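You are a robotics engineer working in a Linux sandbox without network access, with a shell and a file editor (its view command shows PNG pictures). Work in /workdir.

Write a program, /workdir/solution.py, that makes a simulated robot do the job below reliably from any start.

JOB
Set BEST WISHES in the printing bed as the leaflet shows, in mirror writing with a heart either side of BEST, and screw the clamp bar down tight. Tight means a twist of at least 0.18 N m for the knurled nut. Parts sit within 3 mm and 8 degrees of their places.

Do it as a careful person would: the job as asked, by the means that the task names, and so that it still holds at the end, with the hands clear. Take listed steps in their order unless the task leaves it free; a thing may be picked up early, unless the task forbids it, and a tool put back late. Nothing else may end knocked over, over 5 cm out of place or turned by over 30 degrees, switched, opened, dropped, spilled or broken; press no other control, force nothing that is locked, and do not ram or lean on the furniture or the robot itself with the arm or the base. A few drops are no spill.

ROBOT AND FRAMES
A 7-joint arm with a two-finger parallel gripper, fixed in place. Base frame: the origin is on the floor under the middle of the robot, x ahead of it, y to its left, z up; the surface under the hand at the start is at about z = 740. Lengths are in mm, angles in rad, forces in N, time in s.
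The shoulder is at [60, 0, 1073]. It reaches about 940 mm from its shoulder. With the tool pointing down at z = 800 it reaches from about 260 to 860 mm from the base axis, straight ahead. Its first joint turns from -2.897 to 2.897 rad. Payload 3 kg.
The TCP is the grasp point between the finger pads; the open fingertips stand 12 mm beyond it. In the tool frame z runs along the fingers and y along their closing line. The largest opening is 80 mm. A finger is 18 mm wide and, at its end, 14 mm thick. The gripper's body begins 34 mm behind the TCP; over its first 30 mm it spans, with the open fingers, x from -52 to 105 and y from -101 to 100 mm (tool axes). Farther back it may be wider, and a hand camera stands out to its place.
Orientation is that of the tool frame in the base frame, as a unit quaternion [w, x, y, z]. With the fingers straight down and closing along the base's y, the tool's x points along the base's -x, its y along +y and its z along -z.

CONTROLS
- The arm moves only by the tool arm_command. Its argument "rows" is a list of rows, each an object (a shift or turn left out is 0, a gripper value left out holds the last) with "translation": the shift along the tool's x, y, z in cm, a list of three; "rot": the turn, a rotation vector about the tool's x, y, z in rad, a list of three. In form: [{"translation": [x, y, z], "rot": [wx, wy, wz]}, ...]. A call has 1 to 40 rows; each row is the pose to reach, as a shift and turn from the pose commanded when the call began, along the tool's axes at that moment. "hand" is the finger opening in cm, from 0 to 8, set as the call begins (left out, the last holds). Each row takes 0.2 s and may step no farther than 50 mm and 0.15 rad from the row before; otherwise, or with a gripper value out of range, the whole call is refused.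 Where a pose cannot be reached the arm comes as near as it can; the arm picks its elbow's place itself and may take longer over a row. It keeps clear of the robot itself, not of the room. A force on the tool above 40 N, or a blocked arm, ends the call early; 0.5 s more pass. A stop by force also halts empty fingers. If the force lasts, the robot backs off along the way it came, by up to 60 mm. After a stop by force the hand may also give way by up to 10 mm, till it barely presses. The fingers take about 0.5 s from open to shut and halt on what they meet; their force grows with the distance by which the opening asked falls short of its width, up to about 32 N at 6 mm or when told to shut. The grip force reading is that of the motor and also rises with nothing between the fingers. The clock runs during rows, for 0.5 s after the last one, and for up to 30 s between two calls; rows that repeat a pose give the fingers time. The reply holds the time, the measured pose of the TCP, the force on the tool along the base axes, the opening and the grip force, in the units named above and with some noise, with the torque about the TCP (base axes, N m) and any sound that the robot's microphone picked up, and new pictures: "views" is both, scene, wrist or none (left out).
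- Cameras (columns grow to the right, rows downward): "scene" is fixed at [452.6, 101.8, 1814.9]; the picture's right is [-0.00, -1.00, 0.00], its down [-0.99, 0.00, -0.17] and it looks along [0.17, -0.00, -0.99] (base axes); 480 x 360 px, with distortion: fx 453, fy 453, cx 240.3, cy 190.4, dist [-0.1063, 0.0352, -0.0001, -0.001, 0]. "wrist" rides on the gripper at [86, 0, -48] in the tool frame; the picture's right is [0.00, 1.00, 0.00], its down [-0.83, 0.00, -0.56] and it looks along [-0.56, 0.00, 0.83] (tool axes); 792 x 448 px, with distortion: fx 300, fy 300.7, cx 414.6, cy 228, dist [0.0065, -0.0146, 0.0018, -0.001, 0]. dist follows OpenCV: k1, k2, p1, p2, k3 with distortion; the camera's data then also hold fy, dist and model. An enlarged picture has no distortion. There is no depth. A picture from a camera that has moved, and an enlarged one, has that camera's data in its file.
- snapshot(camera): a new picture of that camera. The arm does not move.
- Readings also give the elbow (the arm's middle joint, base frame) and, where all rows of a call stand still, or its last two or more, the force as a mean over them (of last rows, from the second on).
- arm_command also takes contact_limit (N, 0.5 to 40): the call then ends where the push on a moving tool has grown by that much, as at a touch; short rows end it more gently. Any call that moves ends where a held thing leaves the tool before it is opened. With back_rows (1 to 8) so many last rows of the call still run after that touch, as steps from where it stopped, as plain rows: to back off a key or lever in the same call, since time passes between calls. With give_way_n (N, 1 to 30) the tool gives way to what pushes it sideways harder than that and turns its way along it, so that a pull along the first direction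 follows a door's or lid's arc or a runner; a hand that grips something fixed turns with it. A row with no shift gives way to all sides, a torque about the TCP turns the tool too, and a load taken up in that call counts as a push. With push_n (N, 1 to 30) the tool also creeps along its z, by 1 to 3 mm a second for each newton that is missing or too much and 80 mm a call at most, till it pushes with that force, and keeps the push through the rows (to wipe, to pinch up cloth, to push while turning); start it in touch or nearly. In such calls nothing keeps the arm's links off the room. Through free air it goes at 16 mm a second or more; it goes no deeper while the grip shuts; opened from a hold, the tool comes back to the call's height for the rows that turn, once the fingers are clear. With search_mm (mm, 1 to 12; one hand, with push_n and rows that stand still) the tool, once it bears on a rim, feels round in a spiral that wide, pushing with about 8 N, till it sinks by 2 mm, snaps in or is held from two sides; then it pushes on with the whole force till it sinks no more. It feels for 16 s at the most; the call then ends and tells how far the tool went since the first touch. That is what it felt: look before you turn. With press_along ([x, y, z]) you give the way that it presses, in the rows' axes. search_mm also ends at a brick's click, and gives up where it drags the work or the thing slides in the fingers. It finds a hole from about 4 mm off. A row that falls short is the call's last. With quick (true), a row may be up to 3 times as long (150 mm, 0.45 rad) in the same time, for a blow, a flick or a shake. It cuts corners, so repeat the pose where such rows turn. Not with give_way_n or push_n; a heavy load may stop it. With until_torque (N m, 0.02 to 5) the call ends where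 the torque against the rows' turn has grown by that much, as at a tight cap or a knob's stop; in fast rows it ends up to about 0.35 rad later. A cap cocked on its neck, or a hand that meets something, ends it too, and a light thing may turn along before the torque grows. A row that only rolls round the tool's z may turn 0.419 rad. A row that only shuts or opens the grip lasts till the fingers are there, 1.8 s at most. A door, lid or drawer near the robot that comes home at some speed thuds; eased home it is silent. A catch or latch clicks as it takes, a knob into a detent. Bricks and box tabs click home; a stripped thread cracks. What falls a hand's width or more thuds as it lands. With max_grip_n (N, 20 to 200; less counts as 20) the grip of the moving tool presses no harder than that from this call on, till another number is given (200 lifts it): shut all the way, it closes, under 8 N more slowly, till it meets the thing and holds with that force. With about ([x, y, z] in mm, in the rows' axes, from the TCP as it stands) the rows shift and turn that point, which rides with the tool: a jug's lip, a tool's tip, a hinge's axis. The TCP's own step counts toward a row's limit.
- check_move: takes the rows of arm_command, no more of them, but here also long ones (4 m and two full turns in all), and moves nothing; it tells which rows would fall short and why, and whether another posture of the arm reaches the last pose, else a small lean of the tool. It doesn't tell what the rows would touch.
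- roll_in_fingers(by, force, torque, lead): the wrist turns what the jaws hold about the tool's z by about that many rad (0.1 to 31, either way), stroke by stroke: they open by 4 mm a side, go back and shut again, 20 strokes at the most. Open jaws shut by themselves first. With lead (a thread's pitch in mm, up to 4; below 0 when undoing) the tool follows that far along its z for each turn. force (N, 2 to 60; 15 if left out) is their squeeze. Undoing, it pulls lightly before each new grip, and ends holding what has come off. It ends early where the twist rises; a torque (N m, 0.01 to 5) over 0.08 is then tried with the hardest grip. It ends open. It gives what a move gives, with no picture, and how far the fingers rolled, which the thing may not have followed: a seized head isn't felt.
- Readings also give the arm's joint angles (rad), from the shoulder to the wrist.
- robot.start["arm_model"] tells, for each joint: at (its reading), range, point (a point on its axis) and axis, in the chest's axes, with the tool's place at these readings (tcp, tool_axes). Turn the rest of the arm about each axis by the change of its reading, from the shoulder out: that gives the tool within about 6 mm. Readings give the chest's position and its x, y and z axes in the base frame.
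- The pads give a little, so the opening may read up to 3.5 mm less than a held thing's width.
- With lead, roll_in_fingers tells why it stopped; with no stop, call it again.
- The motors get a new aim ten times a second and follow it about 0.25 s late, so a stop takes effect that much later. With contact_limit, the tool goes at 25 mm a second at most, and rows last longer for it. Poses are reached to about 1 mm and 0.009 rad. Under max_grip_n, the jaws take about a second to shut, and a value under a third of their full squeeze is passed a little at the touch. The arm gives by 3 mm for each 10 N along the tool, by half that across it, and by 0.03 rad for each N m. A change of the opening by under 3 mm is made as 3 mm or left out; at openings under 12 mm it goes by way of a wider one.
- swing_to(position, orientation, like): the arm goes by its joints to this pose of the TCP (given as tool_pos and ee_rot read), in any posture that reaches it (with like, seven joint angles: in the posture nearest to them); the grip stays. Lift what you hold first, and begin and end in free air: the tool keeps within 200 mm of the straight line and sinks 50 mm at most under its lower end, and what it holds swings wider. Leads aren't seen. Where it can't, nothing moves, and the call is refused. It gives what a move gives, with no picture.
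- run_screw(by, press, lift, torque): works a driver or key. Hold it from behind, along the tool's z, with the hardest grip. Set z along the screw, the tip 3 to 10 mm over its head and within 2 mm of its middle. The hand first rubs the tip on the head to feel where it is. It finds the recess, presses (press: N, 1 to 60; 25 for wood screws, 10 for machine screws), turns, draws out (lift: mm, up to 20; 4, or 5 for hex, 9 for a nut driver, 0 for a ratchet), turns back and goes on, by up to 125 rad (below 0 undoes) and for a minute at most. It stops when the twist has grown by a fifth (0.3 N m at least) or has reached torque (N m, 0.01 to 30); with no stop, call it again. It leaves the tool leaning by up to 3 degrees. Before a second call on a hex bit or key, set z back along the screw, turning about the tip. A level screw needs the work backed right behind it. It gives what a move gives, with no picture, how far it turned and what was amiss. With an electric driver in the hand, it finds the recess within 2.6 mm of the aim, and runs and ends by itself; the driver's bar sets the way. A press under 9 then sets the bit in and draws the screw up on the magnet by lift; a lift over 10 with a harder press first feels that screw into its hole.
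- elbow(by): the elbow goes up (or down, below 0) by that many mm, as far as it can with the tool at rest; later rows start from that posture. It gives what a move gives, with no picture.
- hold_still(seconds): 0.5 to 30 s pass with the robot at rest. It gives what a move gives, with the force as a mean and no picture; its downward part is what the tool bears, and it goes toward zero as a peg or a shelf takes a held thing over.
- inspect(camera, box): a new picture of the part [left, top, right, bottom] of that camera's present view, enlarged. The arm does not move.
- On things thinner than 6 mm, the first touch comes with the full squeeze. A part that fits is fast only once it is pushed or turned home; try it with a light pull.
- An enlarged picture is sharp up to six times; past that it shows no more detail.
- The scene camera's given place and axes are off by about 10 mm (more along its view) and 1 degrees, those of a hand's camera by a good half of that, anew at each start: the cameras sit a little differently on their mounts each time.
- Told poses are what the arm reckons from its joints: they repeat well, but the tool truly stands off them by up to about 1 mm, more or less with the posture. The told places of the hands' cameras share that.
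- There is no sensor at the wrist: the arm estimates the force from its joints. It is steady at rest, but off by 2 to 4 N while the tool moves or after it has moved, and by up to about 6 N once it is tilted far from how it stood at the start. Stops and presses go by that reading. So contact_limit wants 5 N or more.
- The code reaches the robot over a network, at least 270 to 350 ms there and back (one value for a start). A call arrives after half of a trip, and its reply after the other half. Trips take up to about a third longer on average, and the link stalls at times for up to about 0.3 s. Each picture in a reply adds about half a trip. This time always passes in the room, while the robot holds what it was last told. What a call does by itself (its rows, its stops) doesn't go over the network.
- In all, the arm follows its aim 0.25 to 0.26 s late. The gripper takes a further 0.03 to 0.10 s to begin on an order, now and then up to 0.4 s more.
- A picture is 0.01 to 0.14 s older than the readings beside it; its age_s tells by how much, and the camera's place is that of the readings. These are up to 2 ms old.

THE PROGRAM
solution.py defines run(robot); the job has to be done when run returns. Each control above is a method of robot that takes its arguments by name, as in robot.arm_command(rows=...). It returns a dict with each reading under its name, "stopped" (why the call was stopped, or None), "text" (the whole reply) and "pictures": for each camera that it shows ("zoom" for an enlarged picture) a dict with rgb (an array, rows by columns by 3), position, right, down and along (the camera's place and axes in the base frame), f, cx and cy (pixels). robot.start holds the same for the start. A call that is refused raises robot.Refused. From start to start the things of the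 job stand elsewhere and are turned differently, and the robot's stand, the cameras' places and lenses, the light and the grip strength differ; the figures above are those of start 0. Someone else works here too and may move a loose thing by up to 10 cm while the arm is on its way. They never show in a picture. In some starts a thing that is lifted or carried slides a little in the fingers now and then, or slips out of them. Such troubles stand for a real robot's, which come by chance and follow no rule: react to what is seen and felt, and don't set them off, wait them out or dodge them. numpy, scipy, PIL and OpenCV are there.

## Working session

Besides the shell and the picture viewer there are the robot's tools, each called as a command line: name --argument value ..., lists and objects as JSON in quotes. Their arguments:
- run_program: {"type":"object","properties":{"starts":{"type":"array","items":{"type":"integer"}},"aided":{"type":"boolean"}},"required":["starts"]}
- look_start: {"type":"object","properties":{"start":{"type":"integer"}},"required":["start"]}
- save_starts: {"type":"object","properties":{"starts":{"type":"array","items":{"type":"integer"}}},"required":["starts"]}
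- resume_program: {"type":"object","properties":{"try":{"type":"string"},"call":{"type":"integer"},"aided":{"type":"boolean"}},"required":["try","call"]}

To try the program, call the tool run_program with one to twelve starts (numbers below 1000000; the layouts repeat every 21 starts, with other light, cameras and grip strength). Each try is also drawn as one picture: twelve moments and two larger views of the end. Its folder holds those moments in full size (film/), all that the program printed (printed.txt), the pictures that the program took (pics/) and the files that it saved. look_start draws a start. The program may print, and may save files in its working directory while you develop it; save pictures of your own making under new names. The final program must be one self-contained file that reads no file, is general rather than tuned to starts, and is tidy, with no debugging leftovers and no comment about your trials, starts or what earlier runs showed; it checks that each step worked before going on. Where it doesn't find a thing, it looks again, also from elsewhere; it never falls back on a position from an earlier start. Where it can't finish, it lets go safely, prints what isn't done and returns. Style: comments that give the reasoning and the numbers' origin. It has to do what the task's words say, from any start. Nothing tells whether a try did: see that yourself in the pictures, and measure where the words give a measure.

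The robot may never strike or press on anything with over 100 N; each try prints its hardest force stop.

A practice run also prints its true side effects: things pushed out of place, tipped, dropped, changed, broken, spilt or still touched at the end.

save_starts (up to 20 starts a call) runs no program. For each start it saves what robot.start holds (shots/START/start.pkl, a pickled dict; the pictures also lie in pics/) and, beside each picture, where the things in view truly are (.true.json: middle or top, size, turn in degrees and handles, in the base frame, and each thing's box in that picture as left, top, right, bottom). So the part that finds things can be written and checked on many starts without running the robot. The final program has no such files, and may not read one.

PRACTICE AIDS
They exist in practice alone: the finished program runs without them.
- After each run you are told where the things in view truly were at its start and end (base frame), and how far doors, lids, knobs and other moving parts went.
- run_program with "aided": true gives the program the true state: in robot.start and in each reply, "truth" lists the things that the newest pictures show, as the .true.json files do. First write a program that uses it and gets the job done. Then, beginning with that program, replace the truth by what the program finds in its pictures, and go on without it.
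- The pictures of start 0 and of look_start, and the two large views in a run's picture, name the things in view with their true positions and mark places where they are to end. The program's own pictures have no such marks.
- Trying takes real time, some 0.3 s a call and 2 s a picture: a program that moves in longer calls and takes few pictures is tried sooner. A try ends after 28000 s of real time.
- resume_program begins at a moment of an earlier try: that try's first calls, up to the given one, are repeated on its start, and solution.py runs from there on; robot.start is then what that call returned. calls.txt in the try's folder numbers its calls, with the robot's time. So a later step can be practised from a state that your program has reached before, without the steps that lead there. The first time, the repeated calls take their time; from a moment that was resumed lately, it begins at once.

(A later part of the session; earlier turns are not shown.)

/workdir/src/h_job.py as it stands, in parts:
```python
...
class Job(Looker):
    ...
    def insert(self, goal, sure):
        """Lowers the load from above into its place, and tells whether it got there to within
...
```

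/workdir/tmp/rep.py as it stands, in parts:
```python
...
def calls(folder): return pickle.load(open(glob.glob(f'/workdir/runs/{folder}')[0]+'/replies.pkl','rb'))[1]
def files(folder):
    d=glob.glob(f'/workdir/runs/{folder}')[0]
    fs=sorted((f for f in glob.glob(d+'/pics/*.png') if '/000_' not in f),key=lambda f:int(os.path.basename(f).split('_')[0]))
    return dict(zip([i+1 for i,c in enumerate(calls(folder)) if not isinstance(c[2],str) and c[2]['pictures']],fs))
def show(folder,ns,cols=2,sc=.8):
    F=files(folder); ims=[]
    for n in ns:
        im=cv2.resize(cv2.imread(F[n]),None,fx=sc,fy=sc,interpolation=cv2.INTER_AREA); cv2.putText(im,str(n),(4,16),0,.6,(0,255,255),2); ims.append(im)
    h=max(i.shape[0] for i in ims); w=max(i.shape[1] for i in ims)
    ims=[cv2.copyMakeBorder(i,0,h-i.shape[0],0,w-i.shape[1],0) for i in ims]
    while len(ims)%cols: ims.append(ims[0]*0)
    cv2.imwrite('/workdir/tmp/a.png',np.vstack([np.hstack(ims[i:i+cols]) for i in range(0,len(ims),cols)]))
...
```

```bash
cd /workdir && cat src/f_plan.py && cat tmp/drop.py
```

```text
# ---------------------------------------------------------------------------
# Planning: how to grip a part, where to set it down, and the way there.
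# ---------------------------------------------------------------------------

MOST_LEAN = 1.1     # rad from upright; beyond it the hand's body meets the table
HOVER = 42.0        # this far above its seat, a block is 10 mm over the seated ones

STANDING, LYING = [np.eye(3)], [turn(Y * side * math.pi / 2) for side in (1, -1)]

# hold is the tool's pose in the part's frame; opening is the gap at which the fingers come and
# go; a part can be set in the bed only with a final grip. A pinch has no width of its own.
Grip = collections.namedtuple("Grip", "hold width opening cost final")
Target = collections.namedtuple("Target", "frame cost rest")    # let go at frame, it ends at rest
WIDER = 10.0        # on the mat the fingers open this much more, so that a part can settle


def grips_across(closing, anchor, width, cost, depths, final, asides=(0,), spare=9.0):
    """Grips that close along an axis through the anchor, from all round that axis. The TCP stays
    depth short of the anchor and so much aside of it; short and straight is best."""
    first = X if abs(closing[2]) > 0.5 else -Z
    for side, step, depth, aside in itertools.product((1, -1), range(48), depths, asides):
        along = turn(closing * step * math.pi / 24) @ first
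        axes = np.c_[np.cross(side * closing, along), side * closing, along]
        yield Grip(pose(anchor - depth * along + aside * axes[:, 0], axes), width, width + spare,
                   cost + 0.05 * depth + 0.08 * abs(aside), final(step, depth))


@functools.cache
def grips_of(shape):
    """The grips in which only the pads touch the part, and with 50 mm² or more."""
    if shape is BLOCK:
        # Closing axis, height, width, cost. In the bed, only the printed sides lie free.
        kinds = ((Y, 21.5, 18, 0), (X, 21.5, 16, 0.3), (Y, 5, 26, 1.2), (Z, 16, 32, 1.5))
        grips = [grip for axis, height, width, cost in kinds
                 for grip in grips_across(axis, Z * height, width, cost, (3.5, 7, 10.5, 14),
                                          lambda *_: cost == 0, (-8, -4, 0, 4, 8))]
    elif shape is NUT:      # it is screwed about the tool's z, so that has to be its axis
        grips = [grip for k in range(12)
                 for grip in grips_across(level(k * math.pi / 12), Z * 9, 26.2, 0, (5.5, 8.5, 11),
                                          lambda step, depth: step == 0 and depth < 6)]
    else:                   # between the rows, the fingers can open by 2.3 mm a side
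        grips = list(grips_across(Y, Z * 12, 11.3, 0, (6.8,), lambda *_: True, spare=4.7))
    hand = functools.cache(lambda gap: hand_shape(gap, NOMINAL_CAMERA))
    pad = grid(np.arange(-8, 9, 2), [0], np.arange(-7, 12, 2))     # a point for each 4 mm²
    least = 1.5 if shape is BAR else 2.4    # the bar's plate lies 1.8 mm under the fingertips
    return [grip for grip in grips
            if hand(grip.width + 5).distance(carry(inverse(grip.hold), shape.wire)).min() > least
            and np.sum(shape.distance(carry(grip.hold, pad + Y * (grip.width / 2 - 1))) < 0) > 12]


def pinches(part):
    """Grips about level across a part as it lies, whichever way it is turned. They hold it in no
    known pose, but well enough to fetch it out of a corner: both pads meet it near its widest,
    3 mm or more from their rims."""
    grips, points = [], carry(part.frame, part.shape.wire) - part.middle
    yaws = heading(part.frame[:3, 1]) + np.arange(24) * math.pi / 12
    for yaw, lean, skew in grid(yaws, span(-0.75, 0.75, 0.0625), (0, -0.13, 0.13)):
        axes = turn(Z * yaw) @ turn(X * skew) @ turn(Y * lean) @ DOWN
        x, y, z = (points @ axes).T
        askew = math.acos(min(abs(axes[:, 1] @ part.frame[:3, :3]).max(), 1))
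        for depth, aside in grid((7, 10.5, 13.5), (-4, 0, 4)) if np.ptp(y) < 60 else ():
            met = y[(abs(x - aside) < 6) & (z + depth < 9)]
            if len(met) and np.ptp(met) > np.ptp(y) - 4:
                tool = pose(part.middle + axes @ (aside, (y.min() + y.max()) / 2, -depth), axes)
                cost = 0.08 * (depth + abs(aside)) + 3 * askew
                grips.append(Grip(inverse(part.frame) @ tool, None, np.ptp(y) + 7, cost, False))
    return grips


def leans(tools):
    return np.arccos(np.clip(-tools[..., 2, 2], -1, 1))


def above(tool, height=HOVER):
    """The pose from which the tool comes down: as upright a way as runs along the pads."""
    return shifted(tool, height * unit(Z - tool[2, 1] * tool[:3, 1]))


class Planner:
    """Judges poses and ways of the hand against what is known of the table."""

    def __init__(self, chain, world, camera):
        self.chain, self.world = chain, world
        self.hand = functools.cache(lambda gap: hand_shape(gap, camera))
        self.whim, self.dice = 0.0, np.random.default_rng(0)    # chance costs, to get out of a rut

    def gauge(self, *but):
        """A function that tells how much room the hand has at a pose, in mm, leaving some parts
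        out. A load is given as points in the tool's frame."""
        world, points = self.world, self.world.obstacles(*but)
        broad = [(part.solid, inverse(part.frame)) for part in world.parts
                 if part.shape in (BED, BAR) and part not in but]

        def room(tool, gap, load=np.zeros((0, 3))):
            hand = self.hand(round(gap))
            corners = carry(tool, hand.corners)
            # The floor's height is sure, so 1 mm over it is worth 3 mm beside anything else.
            rooms = [3 * (corners[:, 2] - world.floor(corners)).min() - 3]
            if rooms[0] > 0:
                near = carry(inverse(tool), points)
                near = near[(abs(near[:, :2]) < 135).all(axis=1) & (near[:, 2] < 40)]
                rooms += [hand.distance(near).min(initial=30),
                          world.from_walls(carry(tool, np.vstack([hand.wire, load])))]
                rooms += [solid.distance(carry(back, corners)).min() for solid, back in broad]
            return min(rooms)

        return room

    def links_clear(self, joints):
        """Whether the forearm and the wrist, as balls of 70 mm radius, keep off the room."""
        points = self.chain.forward(joints)[1]
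        balls = np.stack([(points[:, 3] + points[:, 4]) / 2, points[:, 4]], axis=1)
        return np.array([min(self.world.from_walls(ball), ball[:, 2].min() - MAT_TOP) > 70
                         for ball in balls])

    def efforts(self, room, tools, gaps, least=2.0):
        """A cost for each pose: tight room and joints near their ends add to it; inf: can't be."""
        rooms = np.array([room(tool, gap) for tool, gap in zip(tools, gaps)])
        costs = np.where(rooms < least, np.inf, 0.2 * np.maximum(7 - rooms, 0))
        free = np.isfinite(costs)
        if free.any():
            joints, strains = self.chain.solve(np.asarray(tools)[free])
            costs[free] += np.where(self.links_clear(joints), strains, np.inf)
        return costs

    def moves(self, part, source, grips, targets):
        """Yields (grip, target) for taking the part from source (None: it is in the hand) to each
        of the targets that it can get to, the easiest first. There are many pairs, so they are
        tested only as they come up."""
        if not grips or not targets:
            return
        room, holds = self.gauge(part), np.array([grip.hold for grip in grips])
        gaps = np.array([grip.opening for grip in grips])
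        ends = np.array([target.frame for target in targets])[None] @ holds[:, None]
        costs = np.where(leans(ends) < MOST_LEAN, 1.5 * leans(ends) ** 2, np.inf)
        costs += np.add.outer([grip.cost for grip in grips], [target.cost for target in targets])
        costs += self.whim * np.add.outer(*map(self.dice.random, costs.shape))
        if source is not None:
            starts = source @ holds
            likely = np.isfinite(costs).any(axis=1) & (leans(starts) < MOST_LEAN)
            costs[~likely] = np.inf
            least = 2.0 if grips[0].width else 0.2      # a pinch is the last resort
            costs[likely] += (1.5 * leans(starts[likely]) ** 2
                              + self.efforts(room, starts[likely], gaps[likely], least))[:, None]
            alike = np.einsum("gab,gtab->gt", starts[:, :3, :3], ends[..., :3, :3])
            costs -= 0.03 * alike       # of equal moves, the one that turns least
        order = np.argsort(costs, axis=None)[:min(np.isfinite(costs).sum(), 4000)]
        ready, done = [], set()
        for first in range(0, len(order) + 64, 64):
            chunk = np.unravel_index(order[first:first + 64], costs.shape)
            while ready and ready[0][0] <= costs[chunk].min(initial=np.inf):
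                _, g, t = heapq.heappop(ready)
                if t not in done:
                    done.add(t)
                    yield grips[g], targets[t]
            opened = gaps[chunk[0]] + (0 if targets[0].rest is None else WIDER)
            totals = costs[chunk] + self.efforts(room, ends[chunk], opened, least=0.8)
            for total, g, t in zip(totals, *chunk):
                if np.isfinite(total) and room(ends[g, t], (grips[g].width or gaps[g]) - 1) > 0.5:
                    heapq.heappush(ready, (total, g, t))

    def free_spots(self, part):
        """Three places on the mat, with costs: best with 80 mm of room round them, and 490 to
        670 mm from the base, where the arm can lean the hand most ways."""
        world = self.world
        spots = carry(world.mat, grid(span(-390, 390, 20), span(-135, 135, 20), [0]))
        points = world.on_mat(part)[::4]
        room = np.linalg.norm(spots[:, None, :2] - points[:, :2], axis=2).min(axis=1)
        costs = (np.maximum(80 - room, 0) / 30 + np.linalg.norm(spots - part.middle, axis=1) / 2000
                 + np.maximum(abs(np.linalg.norm(spots[:, :2], axis=1) - 580) - 90, 0) / 100)
        for _ in range(3):
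            best = costs.argmin()
            yield spots[best], costs[best]
            costs[np.linalg.norm(spots - spots[best], axis=1) < 90] = np.inf

    def stops(self, part, rests):
        """Targets on the mat at which the part can be let go in one of these attitudes and gripped
        anew. A block rights itself from 0.76 rad about its x and 0.53 about its y (its foot's half
        width over the height of its centre of mass), so it may be let go at half of that."""
        points, targets, tilts = self.world.on_mat(part), [], [0 * X]
        if part.shape is BLOCK and rests is STANDING:
            tilts += [side * tilt for side in (-1, 1)
                      for tilt in (0.2 * X, 0.4 * X, 0.14 * Y, 0.28 * Y)]

        def set_down(spot, axes):
            frame = centred(part.shape, spot, axes)
            return shifted(frame, Z * (MAT_TOP - carry(frame, part.shape.corners)[:, 2].min()))

        for spot, cost in self.free_spots(part):
            near = points[np.linalg.norm(points - spot, axis=1) < 140]
            for axes, k in itertools.product(rests, range(12)):
                axes = turn(Z * k * math.pi / 6) @ axes
                rest = set_down(spot, axes)
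                if part.solid.distance(carry(inverse(rest), near)).min(initial=99) > 12:
                    targets += [Target(set_down(spot, axes @ turn(tilt)),
                                       cost + 2 * np.linalg.norm(tilt), rest) for tilt in tilts]
        return targets

    def first_move(self, part, source, goals, grips, later, stops=(STANDING, LYING)):
        """The first (grip, target) toward the goals, or None: straight there, or else by a stop
        on the mat in the first of these attitudes, or by a stop in the next one before that.
        After a stop, the later grips are used."""
        for move in self.moves(part, source, [grip for grip in grips if grip.final], goals):
            return move
        for count, rests in enumerate(stops):
            moves = self.moves(part, source, grips, self.stops(part, rests))
            for grip, target in itertools.islice(moves, 8):
                if self.first_move(part, target.rest, goals, later, later, stops[:count]):
                    return grip, target
        return None

    def plan(self, part, goals, boldness):
        """The first move of a part toward the goals. At boldness 0 the hand is to be nearly upright
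        in the bed; at 1 it may lean there; at 2 the fingers come only 2.5 mm off the part; at 3 a
        pinch takes it to a free place as it lies."""
        grips = [grip._replace(final=grip.final and (boldness > 0 or leans(grip.hold) < 0.45))
                 for grip in grips_of(part.shape)]
        if boldness < 2:
            return self.first_move(part, part.frame, goals, grips, grips)
        if boldness == 2:
            narrow = [grip._replace(opening=min(grip.opening, grip.width + 5)) for grip in grips]
            return self.first_move(part, part.frame, goals, narrow, grips)
        moves = self.moves(part, part.frame, pinches(part), self.stops(part, [part.frame[:3, :3]]))
        return next((move for move in itertools.islice(moves, 12)
                     if self.first_move(part, move[1].rest, goals, grips, grips)), None)

    def hardship(self, bed):
        """How awkward a bed at that pose is: the upright hand has to reach the far corner pockets
        and the studs, and to turn right round over the studs, best 12 mm clear of the leaflet."""
        def hands(place, count):
            return [bed @ downward(place, 2 * math.pi * k / count) for k in range(count)]

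        corners = [hands((side * 2.5 * PITCH, ROW, 33), 2) for side in (-1, 1)]
        studs = [hands((side * STUD, 0, 37), 12) for side in (-1, 1)]
        room = min(self.world.from_walls(carry(tool, self.hand(40).wire))
                   for tools in corners + studs for tool in tools)
        strains = self.chain.solve([*corners[0], *corners[1], *studs[0][::6], *studs[1][::6]])[1]
        strain = strains.reshape(4, 2).min(axis=1).max()
        return max(strain, (12 - room) / 10) if room > 1 else np.inf

    def better_place(self, bed):
        """A handier pose to which the bed can slide on the mat, or None. It stays well within the
        5 cm and 30 degrees that the task allows."""
        world, found = self.world, []
        points = world.on_mat(bed, *world.seated)
        for x, y, angle in grid(range(-30, 31, 15), range(-40, 11, 10), (-0.2, 0, 0.2)):
            step, distance = np.r_[world.mat[:3, :3] @ (x, y, 0), 0, 0, angle], math.hypot(x, y)
            halfway, goal = nudged(bed.frame, step / 2), nudged(bed.frame, step)
            room = min(BED.distance(carry(inverse(frame), points)).min(initial=9)
                       for frame in (halfway, goal))
            if distance < 43 and room > 4 and world.off_mat(carry(goal, BED.corners)).max() < 0:
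                found.append((self.hardship(goal) + distance / 50 + 2 * abs(angle), goal))
        cost, frame = min(found, key=lambda entry: entry[0], default=(np.inf, None))
        return frame if cost < self.hardship(bed.frame) else None

    def route(self, start, joints, goal, gap, load=None):
        """Poses a row apart from start to goal, over all that lies about; or None. The tool turns
        as it would if the joints went straight to their ends, which keeps them in range. Its place
        goes straight, or on a bow toward the robot where reach or the leaflet ask for that."""
        ends, strains = self.chain.solve([goal])
        if not np.isfinite(strains[0]):
            return None
        part, hold = load or (None, None)
        held = carry(inverse(hold), part.solid.corners) if load else np.zeros((0, 3))
        room, body = self.gauge(part), np.vstack([self.hand(round(gap)).corners, held])
        least = min(10, room(start, gap, held) - 1, room(goal, gap, held) - 1)
        safe = self.world.obstacles(part)[:, 2].max() + 10
        count = 3 + int(max(abs(ends[0] - joints).max() / 0.12, apart(start, goal)[0] / 40))
        tools = self.chain.forward(np.linspace(joints, ends[0], count))[0]
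        tools[0], tools[-1] = start, goal
        for bow, lift in sorted(itertools.product((0, 50, 120, 220), (0, 70, 180)), key=sum):
            way = []
            for share, tool in zip(np.linspace(0, 1, count), tools):
                place = start[:3, 3] + share * (goal - start)[:3, 3]
                place -= bow * math.sin(math.pi * share) ** 0.7 * level(heading(place))
                place[2] = max(place[2], safe + lift - (body @ tool[2, :3]).min())
                way.append(pose(place, tool[:3, :3]))
            path = through([start, *way, goal])
            if all(room(tool, gap, held) > least for tool in path):
                postures = self.chain.follow(joints, path)
                if postures is not None and self.links_clear(postures).all():
                    return path
        return None


_Job = Job
class Job(_Job):
    def __init__(self, robot):
        super().__init__(robot)
        self.rng = np.random.default_rng(int(abs(robot.start["tool_pos"][0] * 1000 + robot.start["tool_pos"][1] * 10)) + SEED)
        self.drops = {int(self.rng.integers(2, 8)), int(self.rng.integers(8, 12)), int(self.rng.integers(12, 15))}

    def set_in(self, seat, place):
        n = len(self.world.seated)
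        if n in self.drops:
            self.drops.remove(n)
            goal = above(self.bed.frame @ place @ self.grip.hold)
            spot = carry(self.bed.frame, (self.rng.uniform(-100, 100), self.rng.uniform(-60, 45), 0))
            if self.load.shape is BAR:
                spot = carry(self.bed.frame, (self.rng.uniform(-40, 40), self.rng.uniform(-60, 0), 0))
                goal = nudged(goal, (0, 0, 0, 0, 0, self.rng.uniform(-0.3, 0.3)))
            frame = goal @ inverse(self.grip.hold)
            goal = shifted(goal, (spot - frame[:3, 3]) * (1, 1, 0))
            goal[2, 3] += MAT_TOP + 50 - carry(frame, self.load.solid.corners)[:, 2].min()
            way = level(self.rng.uniform(0, 6.28)) * self.rng.uniform(5, 25)
            self.travel(shifted(goal, -1.5 * way))
            name, self.load = self.load.name, None
            self.go([shifted(goal, k * way) for k in (-0.5, 0.5, 1.5)], self.arm.gap + 8)
            self.go([above(self.arm.aim, 15)])
            note("DROP", name, n, carry(inverse(self.bed.frame), spot))
            raise Setback(f"test drop of {name}")
        return super().set_in(seat, place)
SEED = 0
```

```bash
cd /workdir && sed -n 283,330p src/e_world.py; sed -n 1,45p src/g_work.py; cat src/b_parts.py
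```

```text
        outside = spill([self.beyond_known(view) for view in views], place)
        views, guesses = [view.but(self.covers()) for view in views], []
        for (shape, count), k in itertools.product(((BLOCK, 12), (NUT, 3)), range(len(views))):
            frames = [centred(shape, place, axes) for axes in all_attitudes(shape)]
            for frame in distinct(search(views[k], shape, frames, 20, 1.1), count):
                if len(views) > 1:
                    line = unit(carry(frame, shape.middle) - views[k].eye)
                    frames = [shifted(frame, line * mm) for mm in span(-40, 25, 2.5)]
                    frame = search(views[k - 1], shape, frames, 1, 1.1)[0][1]
                guesses.append(judge(views, shape, fit(views, shape, frame, 4, loose(9, 0.3))))
        merits = [score - 0.5 * outside(part) + self.has_room(part) for score, part in guesses]
        part = guesses[np.argmax(merits)][1]
        return judge(views, part.shape, self.refit(views, part.shape, part.frame, 2))
# ---------------------------------------------------------------------------
# Moving about, looking, and finding out where things are.
# ---------------------------------------------------------------------------

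SEEN = 0.38         # a part in a picture scores 0.4 to 0.7; anything else stays under a third
WIDE = 80.0         # the fingers' full opening, at which they hide least


def around(place, reach):
    return place + grid((-reach, reach), (-reach, reach), (-15, 15))


def patch_of(frame, half_x, half_y, height):
    """The corners of a level rectangle about a frame's origin."""
    return carry(frame, grid((-half_x, half_x), (-half_y, half_y), [height]))


def aloof(place, others, distance):
    return all(math.dist(place[:2], other[:2]) > distance for other in others)


class Looker:
    """Takes the hand safely from pose to pose, and keeps the world up to date with its camera."""

    def __init__(self, robot):
        self.robot, self.arm, self.mount, self.world = robot, Arm(robot), Mount(), World()
        self.lens = robot.start["pictures"]["wrist"]
        self.told = inverse(self.arm.tool) @ View.of(self.lens, self.mount).told
        self.planner = Planner(self.arm.chain, self.world, self.told)
        self.bed, self.mistakes = None, []      # places where a part was taken to be, and wasn't
        self.load, self.grip = None, None       # the part in the fingers, and how they hold it

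    # --- moving ---

    def go(self, path, gap=None, **options):
        """Runs a path, with the fingers set to gap mm. Gives the reason of a stop, or None."""
        stop = self.arm.run(path, **options, **({} if gap is None else {"hand": gap / 10}))
        note("   stop", stop[:75], self.arm.reply["force"]) if stop and "torque grew" not in stop else None  #DEV
        if self.load:
            self.load.frame = self.arm.tool @ inverse(self.grip.hold)
            if "left the tool" in (stop or "") or self.arm.gap < (self.grip.width or 12) - 5:
                name, self.load = self.load.name, None
                raise Setback(f"the {name} has left the fingers")
        return stop

# ---------------------------------------------------------------------------
# The things of the job. Sizes come from fitting these shapes to enlarged pictures. Each frame
# has its origin in the middle of the underside, with z up.
# ---------------------------------------------------------------------------

# The bed: x runs along the rows, to the right as seen from the robot; y points away from it.
PLATE, PITCH, ROW, STUD, SPACER_TOP, STUD_TOP = 8.0, 19.62, 32.65, 89.45, 17.7, 31.0
BED = Shape(
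    [box((-110, 110), (-54, 54), (1, PLATE - 0.1), LIGHT)]
    + [ridge(side * y, 5.8, (PLATE - 0.1, 17.9), 1.9, (-62.2, 62.2), 0, DARK)
       for side in (-1, 1) for y in (16.1, 49.2)]
    + [ridge(k * PITCH, 2.3, (PLATE - 0.1, 16.8), 0.8, ends, 1, DARK)
       for ends in ((-49.2, -16.1), (16.1, 49.2)) for k in range(-3, 4)]
    + [disc(side * STUD, radius, zs, LIGHT, 12) for side in (-1, 1)
       for radius, zs in ((9.1, (PLATE - 0.1, SPACER_TOP)), (3, (SPACER_TOP, STUD_TOP)))])

# A block: a long foot and a body whose top bears the glyph, 2 mm proud and upright along y.
FOOT_TOP, BODY_TOP, GLYPH_TOP = 9.8, 30.0, 32.0
BLOCK = Shape([box((-8, 8), (-13, 13), (0, FOOT_TOP)), box((-8, 8), (-9, 9), (FOOT_TOP, BODY_TOP))])

# All that a block may fill: with its glyph, and 0.4 mm for the error of a fit.
WHOLE_BLOCK = Shape([box((-8.4, 8.4), (-13.4, 13.4), (0, FOOT_TOP + 0.4)),
                     box((-8.4, 8.4), (-9.4, 9.4), (0, GLYPH_TOP))])

# Outlines of the glyphs as one reads them, in 0.1 mm; "/" begins a hole. N, O and R are spares.
# Both broad sides of a letter's block bear it again in print, readable and smaller.
GLYPHS = {
    "heart": "0,-61 -9,-46 -50,-6 -63,12 -64,30 -58,46 -43,58 -28,60 -12,55 0,42 12,55 28,60 "
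             "43,58 58,46 64,30 63,12 50,-6 9,-46",
    "B": "-60,68 -60,-68 20,-68 42,-62 55,-48 60,-30 53,-7 33,3 47,14 53,32 47,54 33,65 12,68 / "
         "-31,47 10,47 23,40 23,22 10,13 -31,13 / -31,-9 14,-9 30,-19 30,-37 14,-47 -31,-47",
    "E": "-56,68 -56,-68 56,-68 56,-46 -26,-46 -26,-11 47,-11 47,12 -26,12 -26,46 52,46 52,68",
    "H": "-59,68 -59,-68 -29,-68 -29,-11 29,-11 29,-68 59,-68 59,68 29,68 29,13 -29,13 -29,68",
    "I": "-14,68 -14,-68 14,-68 14,68",
    "S": "-22,68 -38,61 -50,46 -52,30 -47,11 -38,1 -21,-7 19,-17 27,-24 26,-37 12,-46 -12,-46 "
         "-23,-40 -30,-27 -57,-30 -52,-46 -38,-61 -18,-69 15,-69 41,-60 52,-48 57,-34 56,-17 "
         "48,-1 30,10 -14,21 -23,29 -21,41 -5,47 16,44 26,31 52,35 48,51 34,64 17,69",
    "T": "-58,68 -58,46 -14,46 -14,-68 14,-68 14,46 58,46 58,68",
    "W": "-65,68 -41,-68 -14,-68 0,24 15,-68 42,-68 65,68 43,68 29,-28 12,68 -12,68 -29,-28 -43,68",
    "N": "-58,68 -58,-68 -32,-68 -32,33 25,-68 58,-68 58,68 32,68 32,-32 -26,68",
    "O": "-14,69 -36,61 -55,43 -66,12 -66,-12 -57,-41 -40,-59 -14,-69 14,-69 40,-59 57,-41 "
         "66,-12 66,12 55,43 36,61 14,69 / -7,46 7,46 25,38 37,14 37,-14 25,-37 7,-46 -7,-46 "
         "-25,-37 -37,-14 -37,14 -25,38",
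    "R": "-63,68 -63,-68 -33,-68 -33,-16 -2,-16 30,-68 63,-68 26,-11 46,0 56,16 56,41 42,61 "
         "18,68 / -33,46 10,46 26,34 26,18 12,5 -33,5",
}
PRINT_MIDDLE, PRINT_WIDE = 20.3, 0.72
PRINT_HIGH = np.array([0.52 if name == "W" else 0.72 for name in GLYPHS])

# A nut: its collar, its knurled head and its hole. The bar: its plate, its rib and its two holes.
NUT = Shape([disc(0, 8.2, (0, 4), LIGHT), disc(0, 13.1, (4, 14), LIGHT),
             disc(0, 3.3, (13, 14.02), DARK, 12)])
BAR = Shape([box((-106, 106), (-22, 22), (0, 5)), box((-49.5, 49.5), (-5.65, 5.65), (5, 17))]
            + [disc(side * STUD, 3.6, (4, 5.02), DARK, 12) for side in (-1, 1)])

# The cutting mat, with its origin on its top, and the leaflet that leans back from its far edge.
MAT_HALF, MAT_THICK = np.array([430.0, 170.0]), 8.0
MAT = Shape([box((-MAT_HALF[0], MAT_HALF[0]), (-MAT_HALF[1], MAT_HALF[1]), (-MAT_THICK, 0))])
LEAFLET_HALF, LEAFLET_DEEP, LEAFLET_HIGH = 210.5, 151.0, 262.0
LEAFLET = Shape([([(0, 0), (LEAFLET_DEEP, 0), (LEAFLET_DEEP, LEAFLET_HIGH)],
                  -LEAFLET_HALF, LEAFLET_HALF, 0, PLAIN)])
LEAFLET_ON_MAT = pose((0, 176.5, -MAT_THICK))
MAT_TOP = 740.0 + MAT_THICK         # the task gives the table's height

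# The hand camera's lens in the tool's frame, as the task gives it.
NOMINAL_CAMERA = pose((86, 0, -48),
                      squared(np.array([(0, 1, 0), (-0.83, 0, -0.56), (-0.56, 0, 0.83)]).T))

# Flat tops on which a dropped part may come to stand: the shape, half the top's sides, its height.
LEDGES = (BED, (110, 54), PLATE), (BED, (62, 52), 18), (BAR, (106, 22), 5)
SHAPES = {"bed": BED, "bar": BAR, "nut": NUT}
HALF_TURN = pose(axes=turn(Z * math.pi))


class Part:
    """A loose thing. A block's name is its glyph, or None while that hasn't been read.
    Its seat is None until it is home in the bed."""

    def __init__(self, name, frame):
        self.name, self.frame, self.seat = name, frame, None
        self.shape, self.solid = SHAPES.get(name, BLOCK), SHAPES.get(name, WHOLE_BLOCK)

    @property
    def middle(self):
        return carry(self.frame, self.shape.middle)

    @property
    def corners(self):
        return carry(self.frame, self.solid.corners)


def hand_shape(gap, camera=None):
    """The gripper in the tool's frame, after the task's figures and side views of it. With the
    pose of the camera's lens in that frame, the camera (a 22 mm cube) and the wrist are added."""
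    prisms = []
    for side in (-1, 1):
        inner = gap / 2
        prisms.append(box((-9, 9), (side * inner, side * (inner + 14)), (-8, 12)))
        root = np.array([(0, -8), (14, -8), (26, -24), (26, -36), (0, -36)]) + (inner, 0)
        prisms.append((root * (side, 1), -10.5, 10.5, 0, PLAIN))
    prisms.append(([(-34, -19), (-34, 19), (-100, 33), (-100, -33)], -103, 103, 1, PLAIN))
    prisms.append(box((-53, -28), (-17, 17), (-100, -49)))
    if camera is not None:
        cube, y = carry(camera, [(0, 13, -1), (0, -13, -1), (0, -13, -25)]), camera[1, 3]
        prisms.append(([*cube[:, [2, 0]], (-120, 35), (-100, 25)], y - 14, y + 14, 1, PLAIN))
        prisms += [disc(0, 55, (-260, -100), sides=8), disc(0, 90, (-170, -115), sides=12)]
    return Shape(prisms)
```

```bash
cd /workdir && grep -n "bed .* deg\|DROP\|Setback\|drag" runs/034_start2107/log.txt | awk '{ if ($0 ~ /bed 0/ ) { if ($0 ~ /LOST/ || $0 !~ / -?0\.[0-9] deg/) print } else print }' | head -60; cat tmp/rep.py
```

```text
28:## call 76 Setback: the E isn't where it was
70:DROP heart 5 [-94.8   8.3   0. ]
71:## call 185 Setback: test drop of heart
129:DROP H 9 [-82.5 -16.3   0. ]
130:## call 321 Setback: test drop of H
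183:DROP nut 13 [-26.    5.7   0. ]
184:## call 443 Setback: test drop of nut
223:## call 584 Setback: no nut can be found
233:## call 620 Setback: no nut can be found
249:   bed 0.08 [-1.3  0.6 -0.1] 1.0 deg LOST
251:## call 667 Setback: the nut has left the fingers
252:   bed 0.05 [14.3 24.8 -0.1] 0.8 deg LOST
253:   bed 0.74 [-14.3   8.9  -0.1] -58.6 deg 
# offline replay of a dev try with the solution.py of that try; hook(job,call) lets me stop at a call
import pickle,sys,os,json,glob,time
import numpy as np, cv2
class Stop(BaseException): pass
def replay(folder,upto,quiet=True):
    """returns (namespace, job, last view) just when call number upto+1 would be made"""
    d=glob.glob(f'/workdir/runs/{folder}')[0]; start,calls=pickle.load(open(d+'/replies.pkl','rb'))
    F=files(folder)
    def fill(r,n):
        for k,p in r['pictures'].items(): p['rgb']=cv2.imread(F[n] if n else f'{d}/pics/000_{k}.png')[:,:,::-1].copy()
        return r
    class R:
        class Refused(Exception): pass
        n=0
        def __getattr__(s,name):
            def call(**kw):
                if s.n>=upto: raise Stop
                nm,k,r=calls[s.n]; s.n+=1
                assert nm==name,(s.n,nm,name)
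                if isinstance(r,str): raise s.Refused(r)
                return fill(r,s.n)
            return call
    r=R(); r.start=fill(start,0)
    ns={}; exec(open(d+'/solution.py').read(),ns); job=ns['Job'](r)
    if not quiet: ns['note']=print
    try: job.work()
    except Stop: pass
    return ns,job
def calls(folder): return pickle.load(open(glob.glob(f'/workdir/runs/{folder}')[0]+'/replies.pkl','rb'))[1]
def files(folder):
    d=glob.glob(f'/workdir/runs/{folder}')[0]
    fs=sorted((f for f in glob.glob(d+'/pics/*.png') if '/000_' not in f),key=lambda f:int(os.path.basename(f).split('_')[0]))
    return dict(zip([i+1 for i,c in enumerate(calls(folder)) if not isinstance(c[2],str) and c[2]['pictures']],fs))
def show(folder,ns,cols=2,sc=.8):
    F=files(folder); ims=[]
    for n in ns:
        im=cv2.resize(cv2.imread(F[n]),None,fx=sc,fy=sc,interpolation=cv2.INTER_AREA); cv2.putText(im,str(n),(4,16),0,.6,(0,255,255),2); ims.append(im)
    h=max(i.shape[0] for i in ims); w=max(i.shape[1] for i in ims)
    ims=[cv2.copyMakeBorder(i,0,h-i.shape[0],0,w-i.shape[1],0) for i in ims]
    while len(ims)%cols: ims.append(ims[0]*0)
    cv2.imwrite('/workdir/tmp/a.png',np.vstack([np.hstack(ims[i:i+cols]) for i in range(0,len(ims),cols)]))
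if __name__=='__main__': show(sys.argv[1],list(map(int,sys.argv[4:])),int(sys.argv[2]),float(sys.argv[3]))
```

```bash
cd /workdir && sed -n 183,262p runs/034_start2107/log.txt | cut -c1-200; python - <<'E'
import sys; sys.path.insert(0,'tmp')
from rep import *
c=calls('034_start2107')
last=None
for i,(n,k,r) in enumerate(c):
    if isinstance(r,str) or not r.get('truth'): continue
    for t in r['truth']:
        if 'bed' in str(t.get('name')):
            s=str({a:b for a,b in t.items() if a in('middle','top','turn','turn_deg')})
            if s!=last: print(i+1,s); last=s
E
```

```text
DROP nut 13 [-26.    5.7   0. ]
## call 443 Setback: test drop of nut
   bed 0.66 [-0.6  0.1 -0.1] 0.0 deg 
   home heart 0.23 [-0.6 -0.1  0. ] [ 9.5 14.8  7.6] NOT HOME
   bed 0.66 [ 0.  -0.3  0.1] -0.0 deg 
   stud 0.07 [664.8  47.4 774.1]
   stud 0.09 [589.5 209.9 773.4]
  examine [620.  136.6 763. ] 0 []
  examine [604.9 170.6 763. ] 0 []
found bed(627,129) R(635,-36) N(776,400) nut(702,550) O(704,-98) strangers []
move nut [701.6 550.2 755. ] w26.2/35 [-3.  -3.  19.2] lean 23>23 stop t=1033
   hover nut 0.71 [ 0.2 -0.9  0.1] 4.4 deg [0 0 0]
   clasp 24.6 [ 0.6 -0.2 -0.5]
   load 0.67 [-0.2  0.2 -0.9] -0.5 | 0.70 [ 0.6  0.3 -1.4] -0.3 | 24.6 
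move nut [542.  381.8 755. ] w26.2/35 [ 0.   0.  14.5] lean 0>0 seat t=1058
   hover nut 0.67 [0.4 0.7 0.1] 4.0 deg [0 0 0]
   clasp 24.6 [-0.1  0.3  0.3]
   load 0.69 [ 0.2  0.3 -0.5] -1.1 | 0.71 [ 2.1  0.3 -1.6] 0.0 | 24.6 
   bed 0.52 [ 0.2 -0.5 -0.1] 0.1 deg 
   stop stopped in row 5: the force on the tool changed by as much as was asked; th [-0.3, 1.5, 0.1]
   lowered miss [-0.3 -0.3 -0. ] short 2.3 [-0.3, 1.5, 0.1]
   feel [665.6, 47.4, 791.4] [0.5, 0.2, 0.1] stopped in row 3: it sank and bears again, or is held from t
   twist 0.3 2.7 False [665.7  48.1 790.9] 24.6 -0.52
   twist 0.3 4.2 False [665.4  47.5 786.9] 24.6 -0.44
   twist 0.3 4.2 False [665.5  47.4 787.3] 24.8 -0.44
   twist 0.3 4.2 False [665.5  48.  786.8] 25.1 -0.46
   twist 0.3 4.2 False [665.6  48.  787.2] 24.6 -0.46
   twist 0.3 4.2 False [665.6  47.2 787.5] 25.1 -0.45
   twist 0.3 4.2 False [665.6  47.4 787.1] 24.8 -0.45
   twist 0.3 4.2 False [665.5  47.3 787.1] 24.6 -0.45
   twist 0.3 2.9 True [665.6  47.6 788.1] 24.6 -0.16
   twist 0.5 0.1 True [665.8  47.4 788.2] 24.6 -0.17
   twist 0.3 0.0 True [665.7  47.4 788.6] 24.6 0.51
   twist 0.5 0.0 True [665.8  47.3 788.6] 24.8 0.50
   twist 0.3 0.0 True [665.6  47.2 788.6] 24.6 0.60
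   twist 0.5 0.1 True [665.6  47.4 788.5] 25.1 0.58
   twist 0.3 0.0 True [665.6  47.2 788.6] 24.6 0.61
   twist 0.5 0.0 True [665.7  47.2 788.6] 24.6 0.61
   bed 0.57 [ 0.3 -0.   0. ] 0.1 deg 
   home nut 0.74 [0.2 0.9 0.4] [0 0 0] 
## call 584 Setback: no nut can be found
   elbow 0.73 -> 0.64 10 None
   bed 0.66 [-0.3  1.2 -0. ] 0.0 deg 
   home heart 0.29 [-0.4  0.3 -0.1] [ 9.3 14.8  9.7] NOT HOME
   home E 0.26 [-0.4  0.2  0.1] [10.  13.7  5.3] NOT HOME
   bed 0.67 [-0.2 -0.2  0.1] -0.0 deg 
   stud 0.09 [590.2 210.1 774.3]
  examine [646.4 -37.3 763. ] 1 ['R']
  examine [608.5 155.3 763. ] 0 []
found bed(628,129) N(776,400) O(704,-98) R(636,-39) strangers []
## call 620 Setback: no nut can be found
   bed 0.68 [ 0.4  0.1 -0.1] -0.0 deg 
   home heart 0.29 [-0.5  0.3 -0. ] [ 8.9 14.5  7.7] NOT HOME
   home E 0.25 [-0.4  0.1  0.1] [10.  13.6  5.6] NOT HOME
   bed 0.68 [-0.4 -0.3  0.1] -0.0 deg 
   stud 0.10 [590.  210.  774.3]
   elbow -0.63 -> -0.63 4 None
  examine [577.6 213.5 763. ] 0 []
  examine [641.3  29.4 763. ] 1 []
   lying 0.31 None
   lying 0.73 ('nut', array([665.6,  47.7, 778. ]), array([0., 0., 1.]))
found bed(628,129) O(705,-97) R(635,-38) N(776,401) nut(666,48) strangers []
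move nut [665.6  47.7 778. ] w26.2/35 [ 0.   0.  14.5] lean 0>0 seat t=1434
   hover nut 0.68 [-0.5 -0.1 -0.1] 4.9 deg [0 0 0]
   clasp 24.6 [ 0.  -0.3 -0.3]
   load 0.41 [0.2 0.3 0.4] -0.6 | 0.75 [ 3.9  0.4 -0.1] 13.6 | 24.6 SLID
   bed 0.08 [-1.3  0.6 -0.1] 1.0 deg LOST
   stop stopped in row 16: the held thing left the tool; the commanded pose is now  [-0.6, 0.3, -0.1]
## call 667 Setback: the nut has left the fingers
   bed 0.05 [14.3 24.8 -0.1] 0.8 deg LOST
   bed 0.74 [-14.3   8.9  -0.1] -58.6 deg 
   home S 0.25 [-0.1  0.   0.1] [ 9.4 14.2  0.8] NOT HOME
   home E 0.28 [1.6 0.  0.2] [10.1 13.8  5.9] NOT HOME
   home heart 0.22 [ 0.6 -0.1  0. ] [11.2 16.   9.5] NOT HOME
   bed 0.66 [ 0.1 -0.   0.1] 0.0 deg 
   stud 0.05 [679.2 219.9 774.1]
   elbow -0.63 -> -0.63 5 None
   elbow -0.60 -> -0.60 5 None
found bed(630,145) R(636,-38) nut(612,417) N(776,401) O(705,-99) strangers []
move nut [612.4 417.2 755. ] w26.2/35 [ 0.   0.  14.5] lean 0>0 seat t=1522
1 {}
```

```bash
cd /workdir && python - <<'E'
import sys; sys.path.insert(0,'tmp')
from rep import *
F=files('034_start2107'); print([n for n in F if 443<n<500 or n>583])
E
grep -n "Setback\|DROP" runs/034_start2101/log.txt runs/034_start2103/log.txt
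```

```text
[447, 449, 451, 453, 455, 457, 460, 462, 464, 466, 468, 470, 472, 474, 476, 478, 480, 486, 487, 492, 498, 499, 584, 590, 592, 594, 596, 598, 600, 602, 604, 606, 608, 610, 612, 614, 616, 618, 620, 622, 624, 626, 628, 630, 632, 634, 636, 638, 640, 642, 644, 646, 648, 650, 652, 654, 657, 659, 665, 666, 669, 671, 673, 675, 677, 679, 681, 683, 686, 688, 690, 692, 694, 696, 698, 700, 702, 708, 709, 790, 794, 796]
runs/034_start2101/log.txt:49:DROP T 4 [ 22.  -52.2   0. ]
runs/034_start2101/log.txt:50:## call 121 Setback: test drop of T
runs/034_start2101/log.txt:58:## call 153 Setback: the T isn't where it was
runs/034_start2101/log.txt:105:DROP S 8 [ -6.3 -22.2   0. ]
runs/034_start2101/log.txt:106:## call 254 Setback: test drop of S
runs/034_start2101/log.txt:139:## call 338 Setback: the S won't go into its place
runs/034_start2101/log.txt:173:## call 427 Setback: the S won't go into its place
runs/034_start2101/log.txt:191:## call 480 Setback: the S isn't where it was
runs/034_start2101/log.txt:222:## call 561 Setback: the S won't go into its place
runs/034_start2101/log.txt:254:## call 648 Setback: the S won't go into its place
runs/034_start2101/log.txt:282:## call 729 Setback: the S won't go into its place
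runs/034_start2101/log.txt:313:## call 816 Setback: the S won't go into its place
runs/034_start2103/log.txt:43:## call 104 Setback: the S has left the fingers
runs/034_start2103/log.txt:94:DROP I 7 [ 53.  -42.5   0. ]
runs/034_start2103/log.txt:95:## call 230 Setback: test drop of I
runs/034_start2103/log.txt:121:DROP S 8 [-77.2  28.4   0. ]
runs/034_start2103/log.txt:122:## call 305 Setback: test drop of S
runs/034_start2103/log.txt:192:DROP nut 13 [ 45.1 -39.9   0. ]
runs/034_start2103/log.txt:193:## call 462 Setback: test drop of nut
runs/034_start2103/log.txt:222:## call 588 Setback: no nut can be reached
runs/034_start2103/log.txt:226:## call 618 Setback: no nut can be reached
runs/034_start2103/log.txt:233:## call 647 Setback: no nut can be found
runs/034_start2103/log.txt:238:## call 674 Setback: no nut can be reached
runs/034_start2103/log.txt:242:## call 701 Setback: no nut can be reached
runs/034_start2103/log.txt:249:## call 732 Setback: no nut can be found
runs/034_start2103/log.txt:253:## call 759 Setback: no nut can be reached
runs/034_start2103/log.txt:257:## call 786 Setback: no nut can be reached
```

```bash
cd /workdir && python - <<'E'
import sys; sys.path.insert(0,'tmp')
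from rep import *
show('034_start2107',[447,449,478,480],2,.9)
import shutil; shutil.copy('tmp/a.png','tmp/b.png')
F=files('034_start2101'); print([n for n in F if 250<n<345])
F=files('034_start2103'); print([n for n in F if 460<n<620])
E
```

```text
[258, 260, 262, 264, 266, 268, 270, 272, 274, 276, 278, 280, 282, 284, 286, 288, 290, 292, 295, 297, 300, 302, 305, 307, 310, 316, 317, 322, 323, 328, 329, 334, 335, 342, 343]
[466, 468, 470, 472, 475, 478, 480, 482, 484, 486, 488, 490, 492, 494, 500, 501, 588, 593, 595, 597, 599, 601, 604, 606, 608, 610, 612, 614, 616, 618]
```

View /workdir/tmp/b.png

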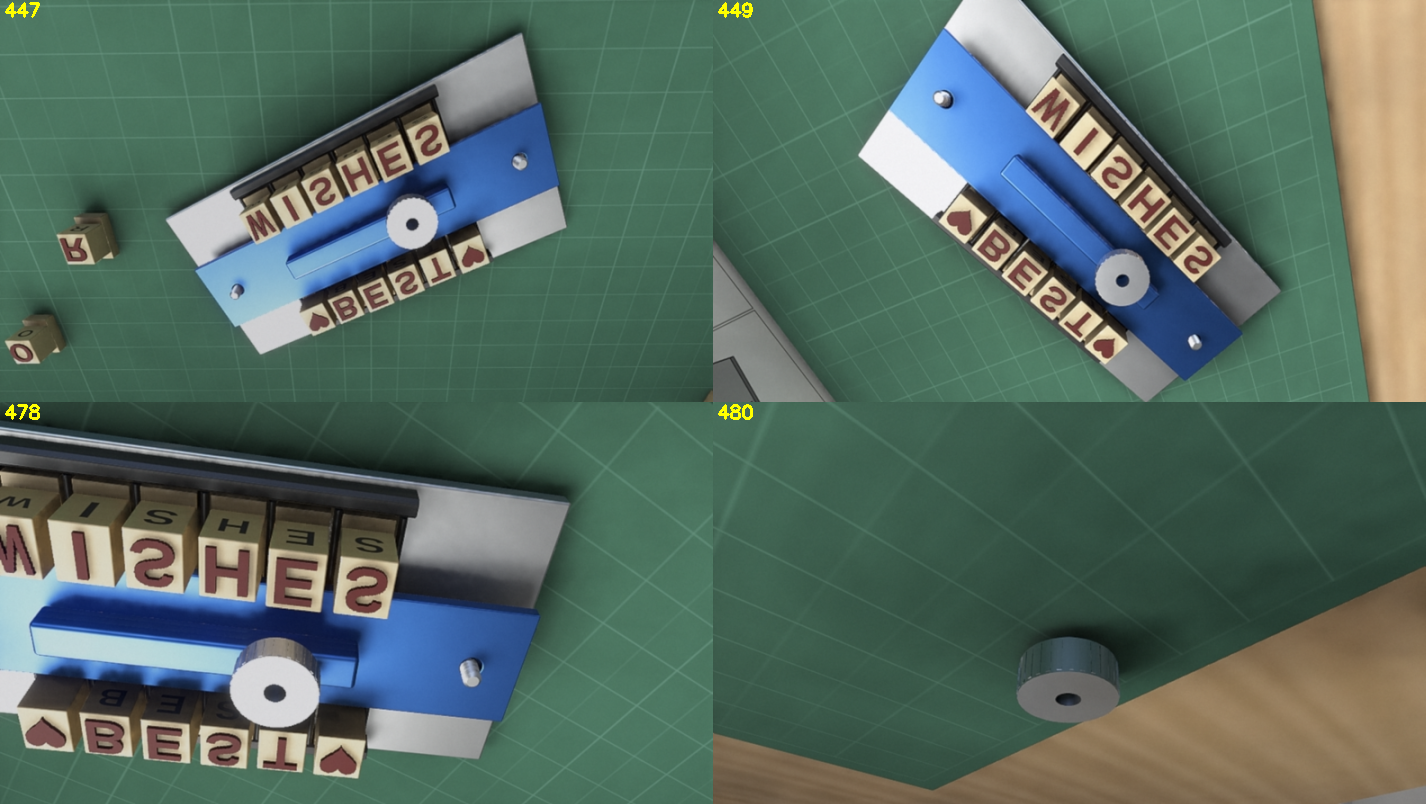

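```bash
cd /workdir && python - <<'E'
import sys; sys.path.insert(0,'tmp')
from rep import *
show('034_start2101',[258,260,290,295],2,.9)
import shutil; shutil.copy('tmp/a.png','tmp/b.png')
show('034_start2103',[466,468],2,.9)
E
sed -n 105,140p runs/034_start2101/log.txt | cut -c1-220;  sed -n 192,226p runs/034_start2103/log.txt | cut -c1-220
```

```text
DROP S 8 [ -6.3 -22.2   0. ]
## call 254 Setback: test drop of S
   bed 0.70 [-0.8 -0.3 -0.1] -0.1 deg 
   home I 0.02 [-1.2 -0.3  0.1] [11.5 15.4  0. ] NOT HOME
   bed 0.65 [ 0.1 -0.3  0. ] 0.0 deg 
   home None -0.02 [-0.6 -0.4  0.1] [15.2 18.3  0. ] NOT HOME
   stud 0.15 [702.2 -40.9 783.2]
   stud 0.09 [700.9 138.5 775.2]
bar 0.66 [498.4 209.8 757. ] [-0.  0.  1.]
  examine [707.1  18.7 763. ] 0 []
  examine [679.9  46.6 763. ] 1 []
   lying 0.45 (None, array([672.6,  17.8, 768.6]), array([ 0.1,  0. , -1. ]))
   lying 0.39 None
   lying 0.31 None
  examine [675.4  21.8 763. ] 1 []
   lying 0.39 None
   lying 0.40 None
   lying 0.54 (None, array([670.1,  17.6, 763.2]), array([-0.1,  0.1, -1. ]))
found bed(701,49) bar(498,210) H(667,-201) R(638,-129) O(706,-192) S(746,-106) nut(811,-191) N(784,307) nut(677,406) E(785,188) None(670,18) strangers []
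move S [ 746.2 -106.4  763. ] w18/27 [-4.   0.  28.5] lean 0>0 seat t=691
   hover S 0.71 [-0.3  1.8  0. ] 0.8 deg [0.8 5.5 1. ]
   clasp 17.4 [-0.5 -0.   0.1]
   load 0.58 [-0.2  0.3 -0.8] -0.4 | 0.62 [ 0.1  0.4 -1.6] -1.8 | 17.4 
   bed 0.64 [0.5 0.3 0.1] 0.1 deg 
   stop stopped in row 1: the force on the tool changed by as much as was asked; th [-0.3, -2.6, -0.2]
   load 0.65 [-0.   0.1 -0.3] -0.4 | 0.64 [ 0.3  0.  -0.5] -0.1 | 17.4 
   bed 0.62 [0.1 0.2 0. ] 0.0 deg 
   stop stopped in row 1: the force on the tool changed by as much as was asked; th [-0.9, -0.6, 0.4]
   load 0.64 [ 0.2  0.  -0.1] 0.5 | 0.65 [ 0.4  0.  -0.2] 0.7 | 17.4 
   bed 0.63 [ 0.   0.1 -0. ] 0.0 deg 
   stop stopped in row 1: the force on the tool changed by as much as was asked; th [-1.0, 0.0, -0.4]
   load 0.64 [ 0.1 -0.  -0.1] 0.1 | 0.65 [ 0.5 -0.  -0.4] -0.1 | 17.4 
   bed 0.62 [ 0.  -0.1 -0. ] 0.1 deg 
   stop stopped in row 1: the force on the tool changed by as much as was asked; th [-0.3, 1.4, 1.3]
## call 338 Setback: the S won't go into its place
   load 0.66 [-0.1 -0.   0.1] 0.1 | 0.66 [-0.3 -0.   0.2] 0.1 | 17.4 
DROP nut 13 [ 45.1 -39.9   0. ]
## call 462 Setback: test drop of nut
   bed 0.61 [ 0.8  0.3 -0.1] -0.0 deg 
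   stud 0.09 [715.9  58.8 783.7]
   stud 0.08 [712.1 237.5 784.4]
found bed(714,148) nut(684,69) nut(617,466) N(776,399) O(704,-102) strangers []
move nut [616.5 466.  755. ] w26.2/35 [ 0.   0.  14.5] lean 0>0 seat t=1108
   hover nut 0.75 [0.5 0.4 0.1] 3.0 deg [0 0 0]
   clasp 24.6 [-0.1  0.1 -0.2]
   load 0.70 [ 0.1  0.  -0.6] -0.5 | 0.71 [ 0.5 -0.  -0.9] -0.5 | 24.6 
   bed 0.62 [-0.9 -0.2  0. ] -0.0 deg 
   lowered miss [-0.2 -0.3 -0. ] short 0.4 [-2.5, -0.2, 6.6]
   twist 0.3 2.8 False [714.5  57.9 790.7] 24.6 -0.54
   twist 0.3 4.3 False [714.7  58.6 787.2] 25.0 -0.47
   twist 0.3 4.3 False [714.8  58.8 787.6] 25.4 -0.47
   twist 0.3 4.3 False [714.9  59.1 787.7] 24.6 -0.49
   twist 0.3 4.3 False [714.5  59.2 787.8] 25.4 -0.47
   twist 0.3 4.3 False [714.7  59.1 787.1] 24.6 -0.48
   twist 0.3 4.4 False [714.9  59.7 787.5] 25.0 -0.47
   twist 0.3 4.3 False [714.8  58.9 787.9] 24.6 -0.48
   twist 0.3 1.8 True [714.6  59.1 787.5] 25.0 0.08
   twist 0.5 0.6 True [714.1  58.8 787.4] 24.6 -0.05
   twist 0.3 0.1 True [714.   59.1 788.1] 25.4 0.52
   twist 0.5 2.4 True [714.2  58.6 788. ] 24.6 0.04
   twist 0.3 0.1 True [714.4  59.3 788.5] 24.6 0.55
   twist 0.5 4.5 False [714.8  59.2 788.1] 25.4 -0.40
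   twist 0.3 0.5 True [714.3  59.3 788.4] 25.0 0.42
   twist 0.5 3.9 False [714.7  59.3 788. ] 25.4 -0.41
   bed 0.68 [ 0.4 -0.7  0.1] 0.1 deg 
   home nut 0.77 [-0.2  0.3  0.4] [0 0 0] 
## call 588 Setback: no nut can be reached
   bed 0.61 [-0.3  0.8 -0.2] -0.2 deg 
   stud 0.09 [712.2 238.1 785.5]
found bed(714,149) nut(684,70) N(777,398) O(704,-101) strangers []
## call 618 Setback: no nut can be reached
```

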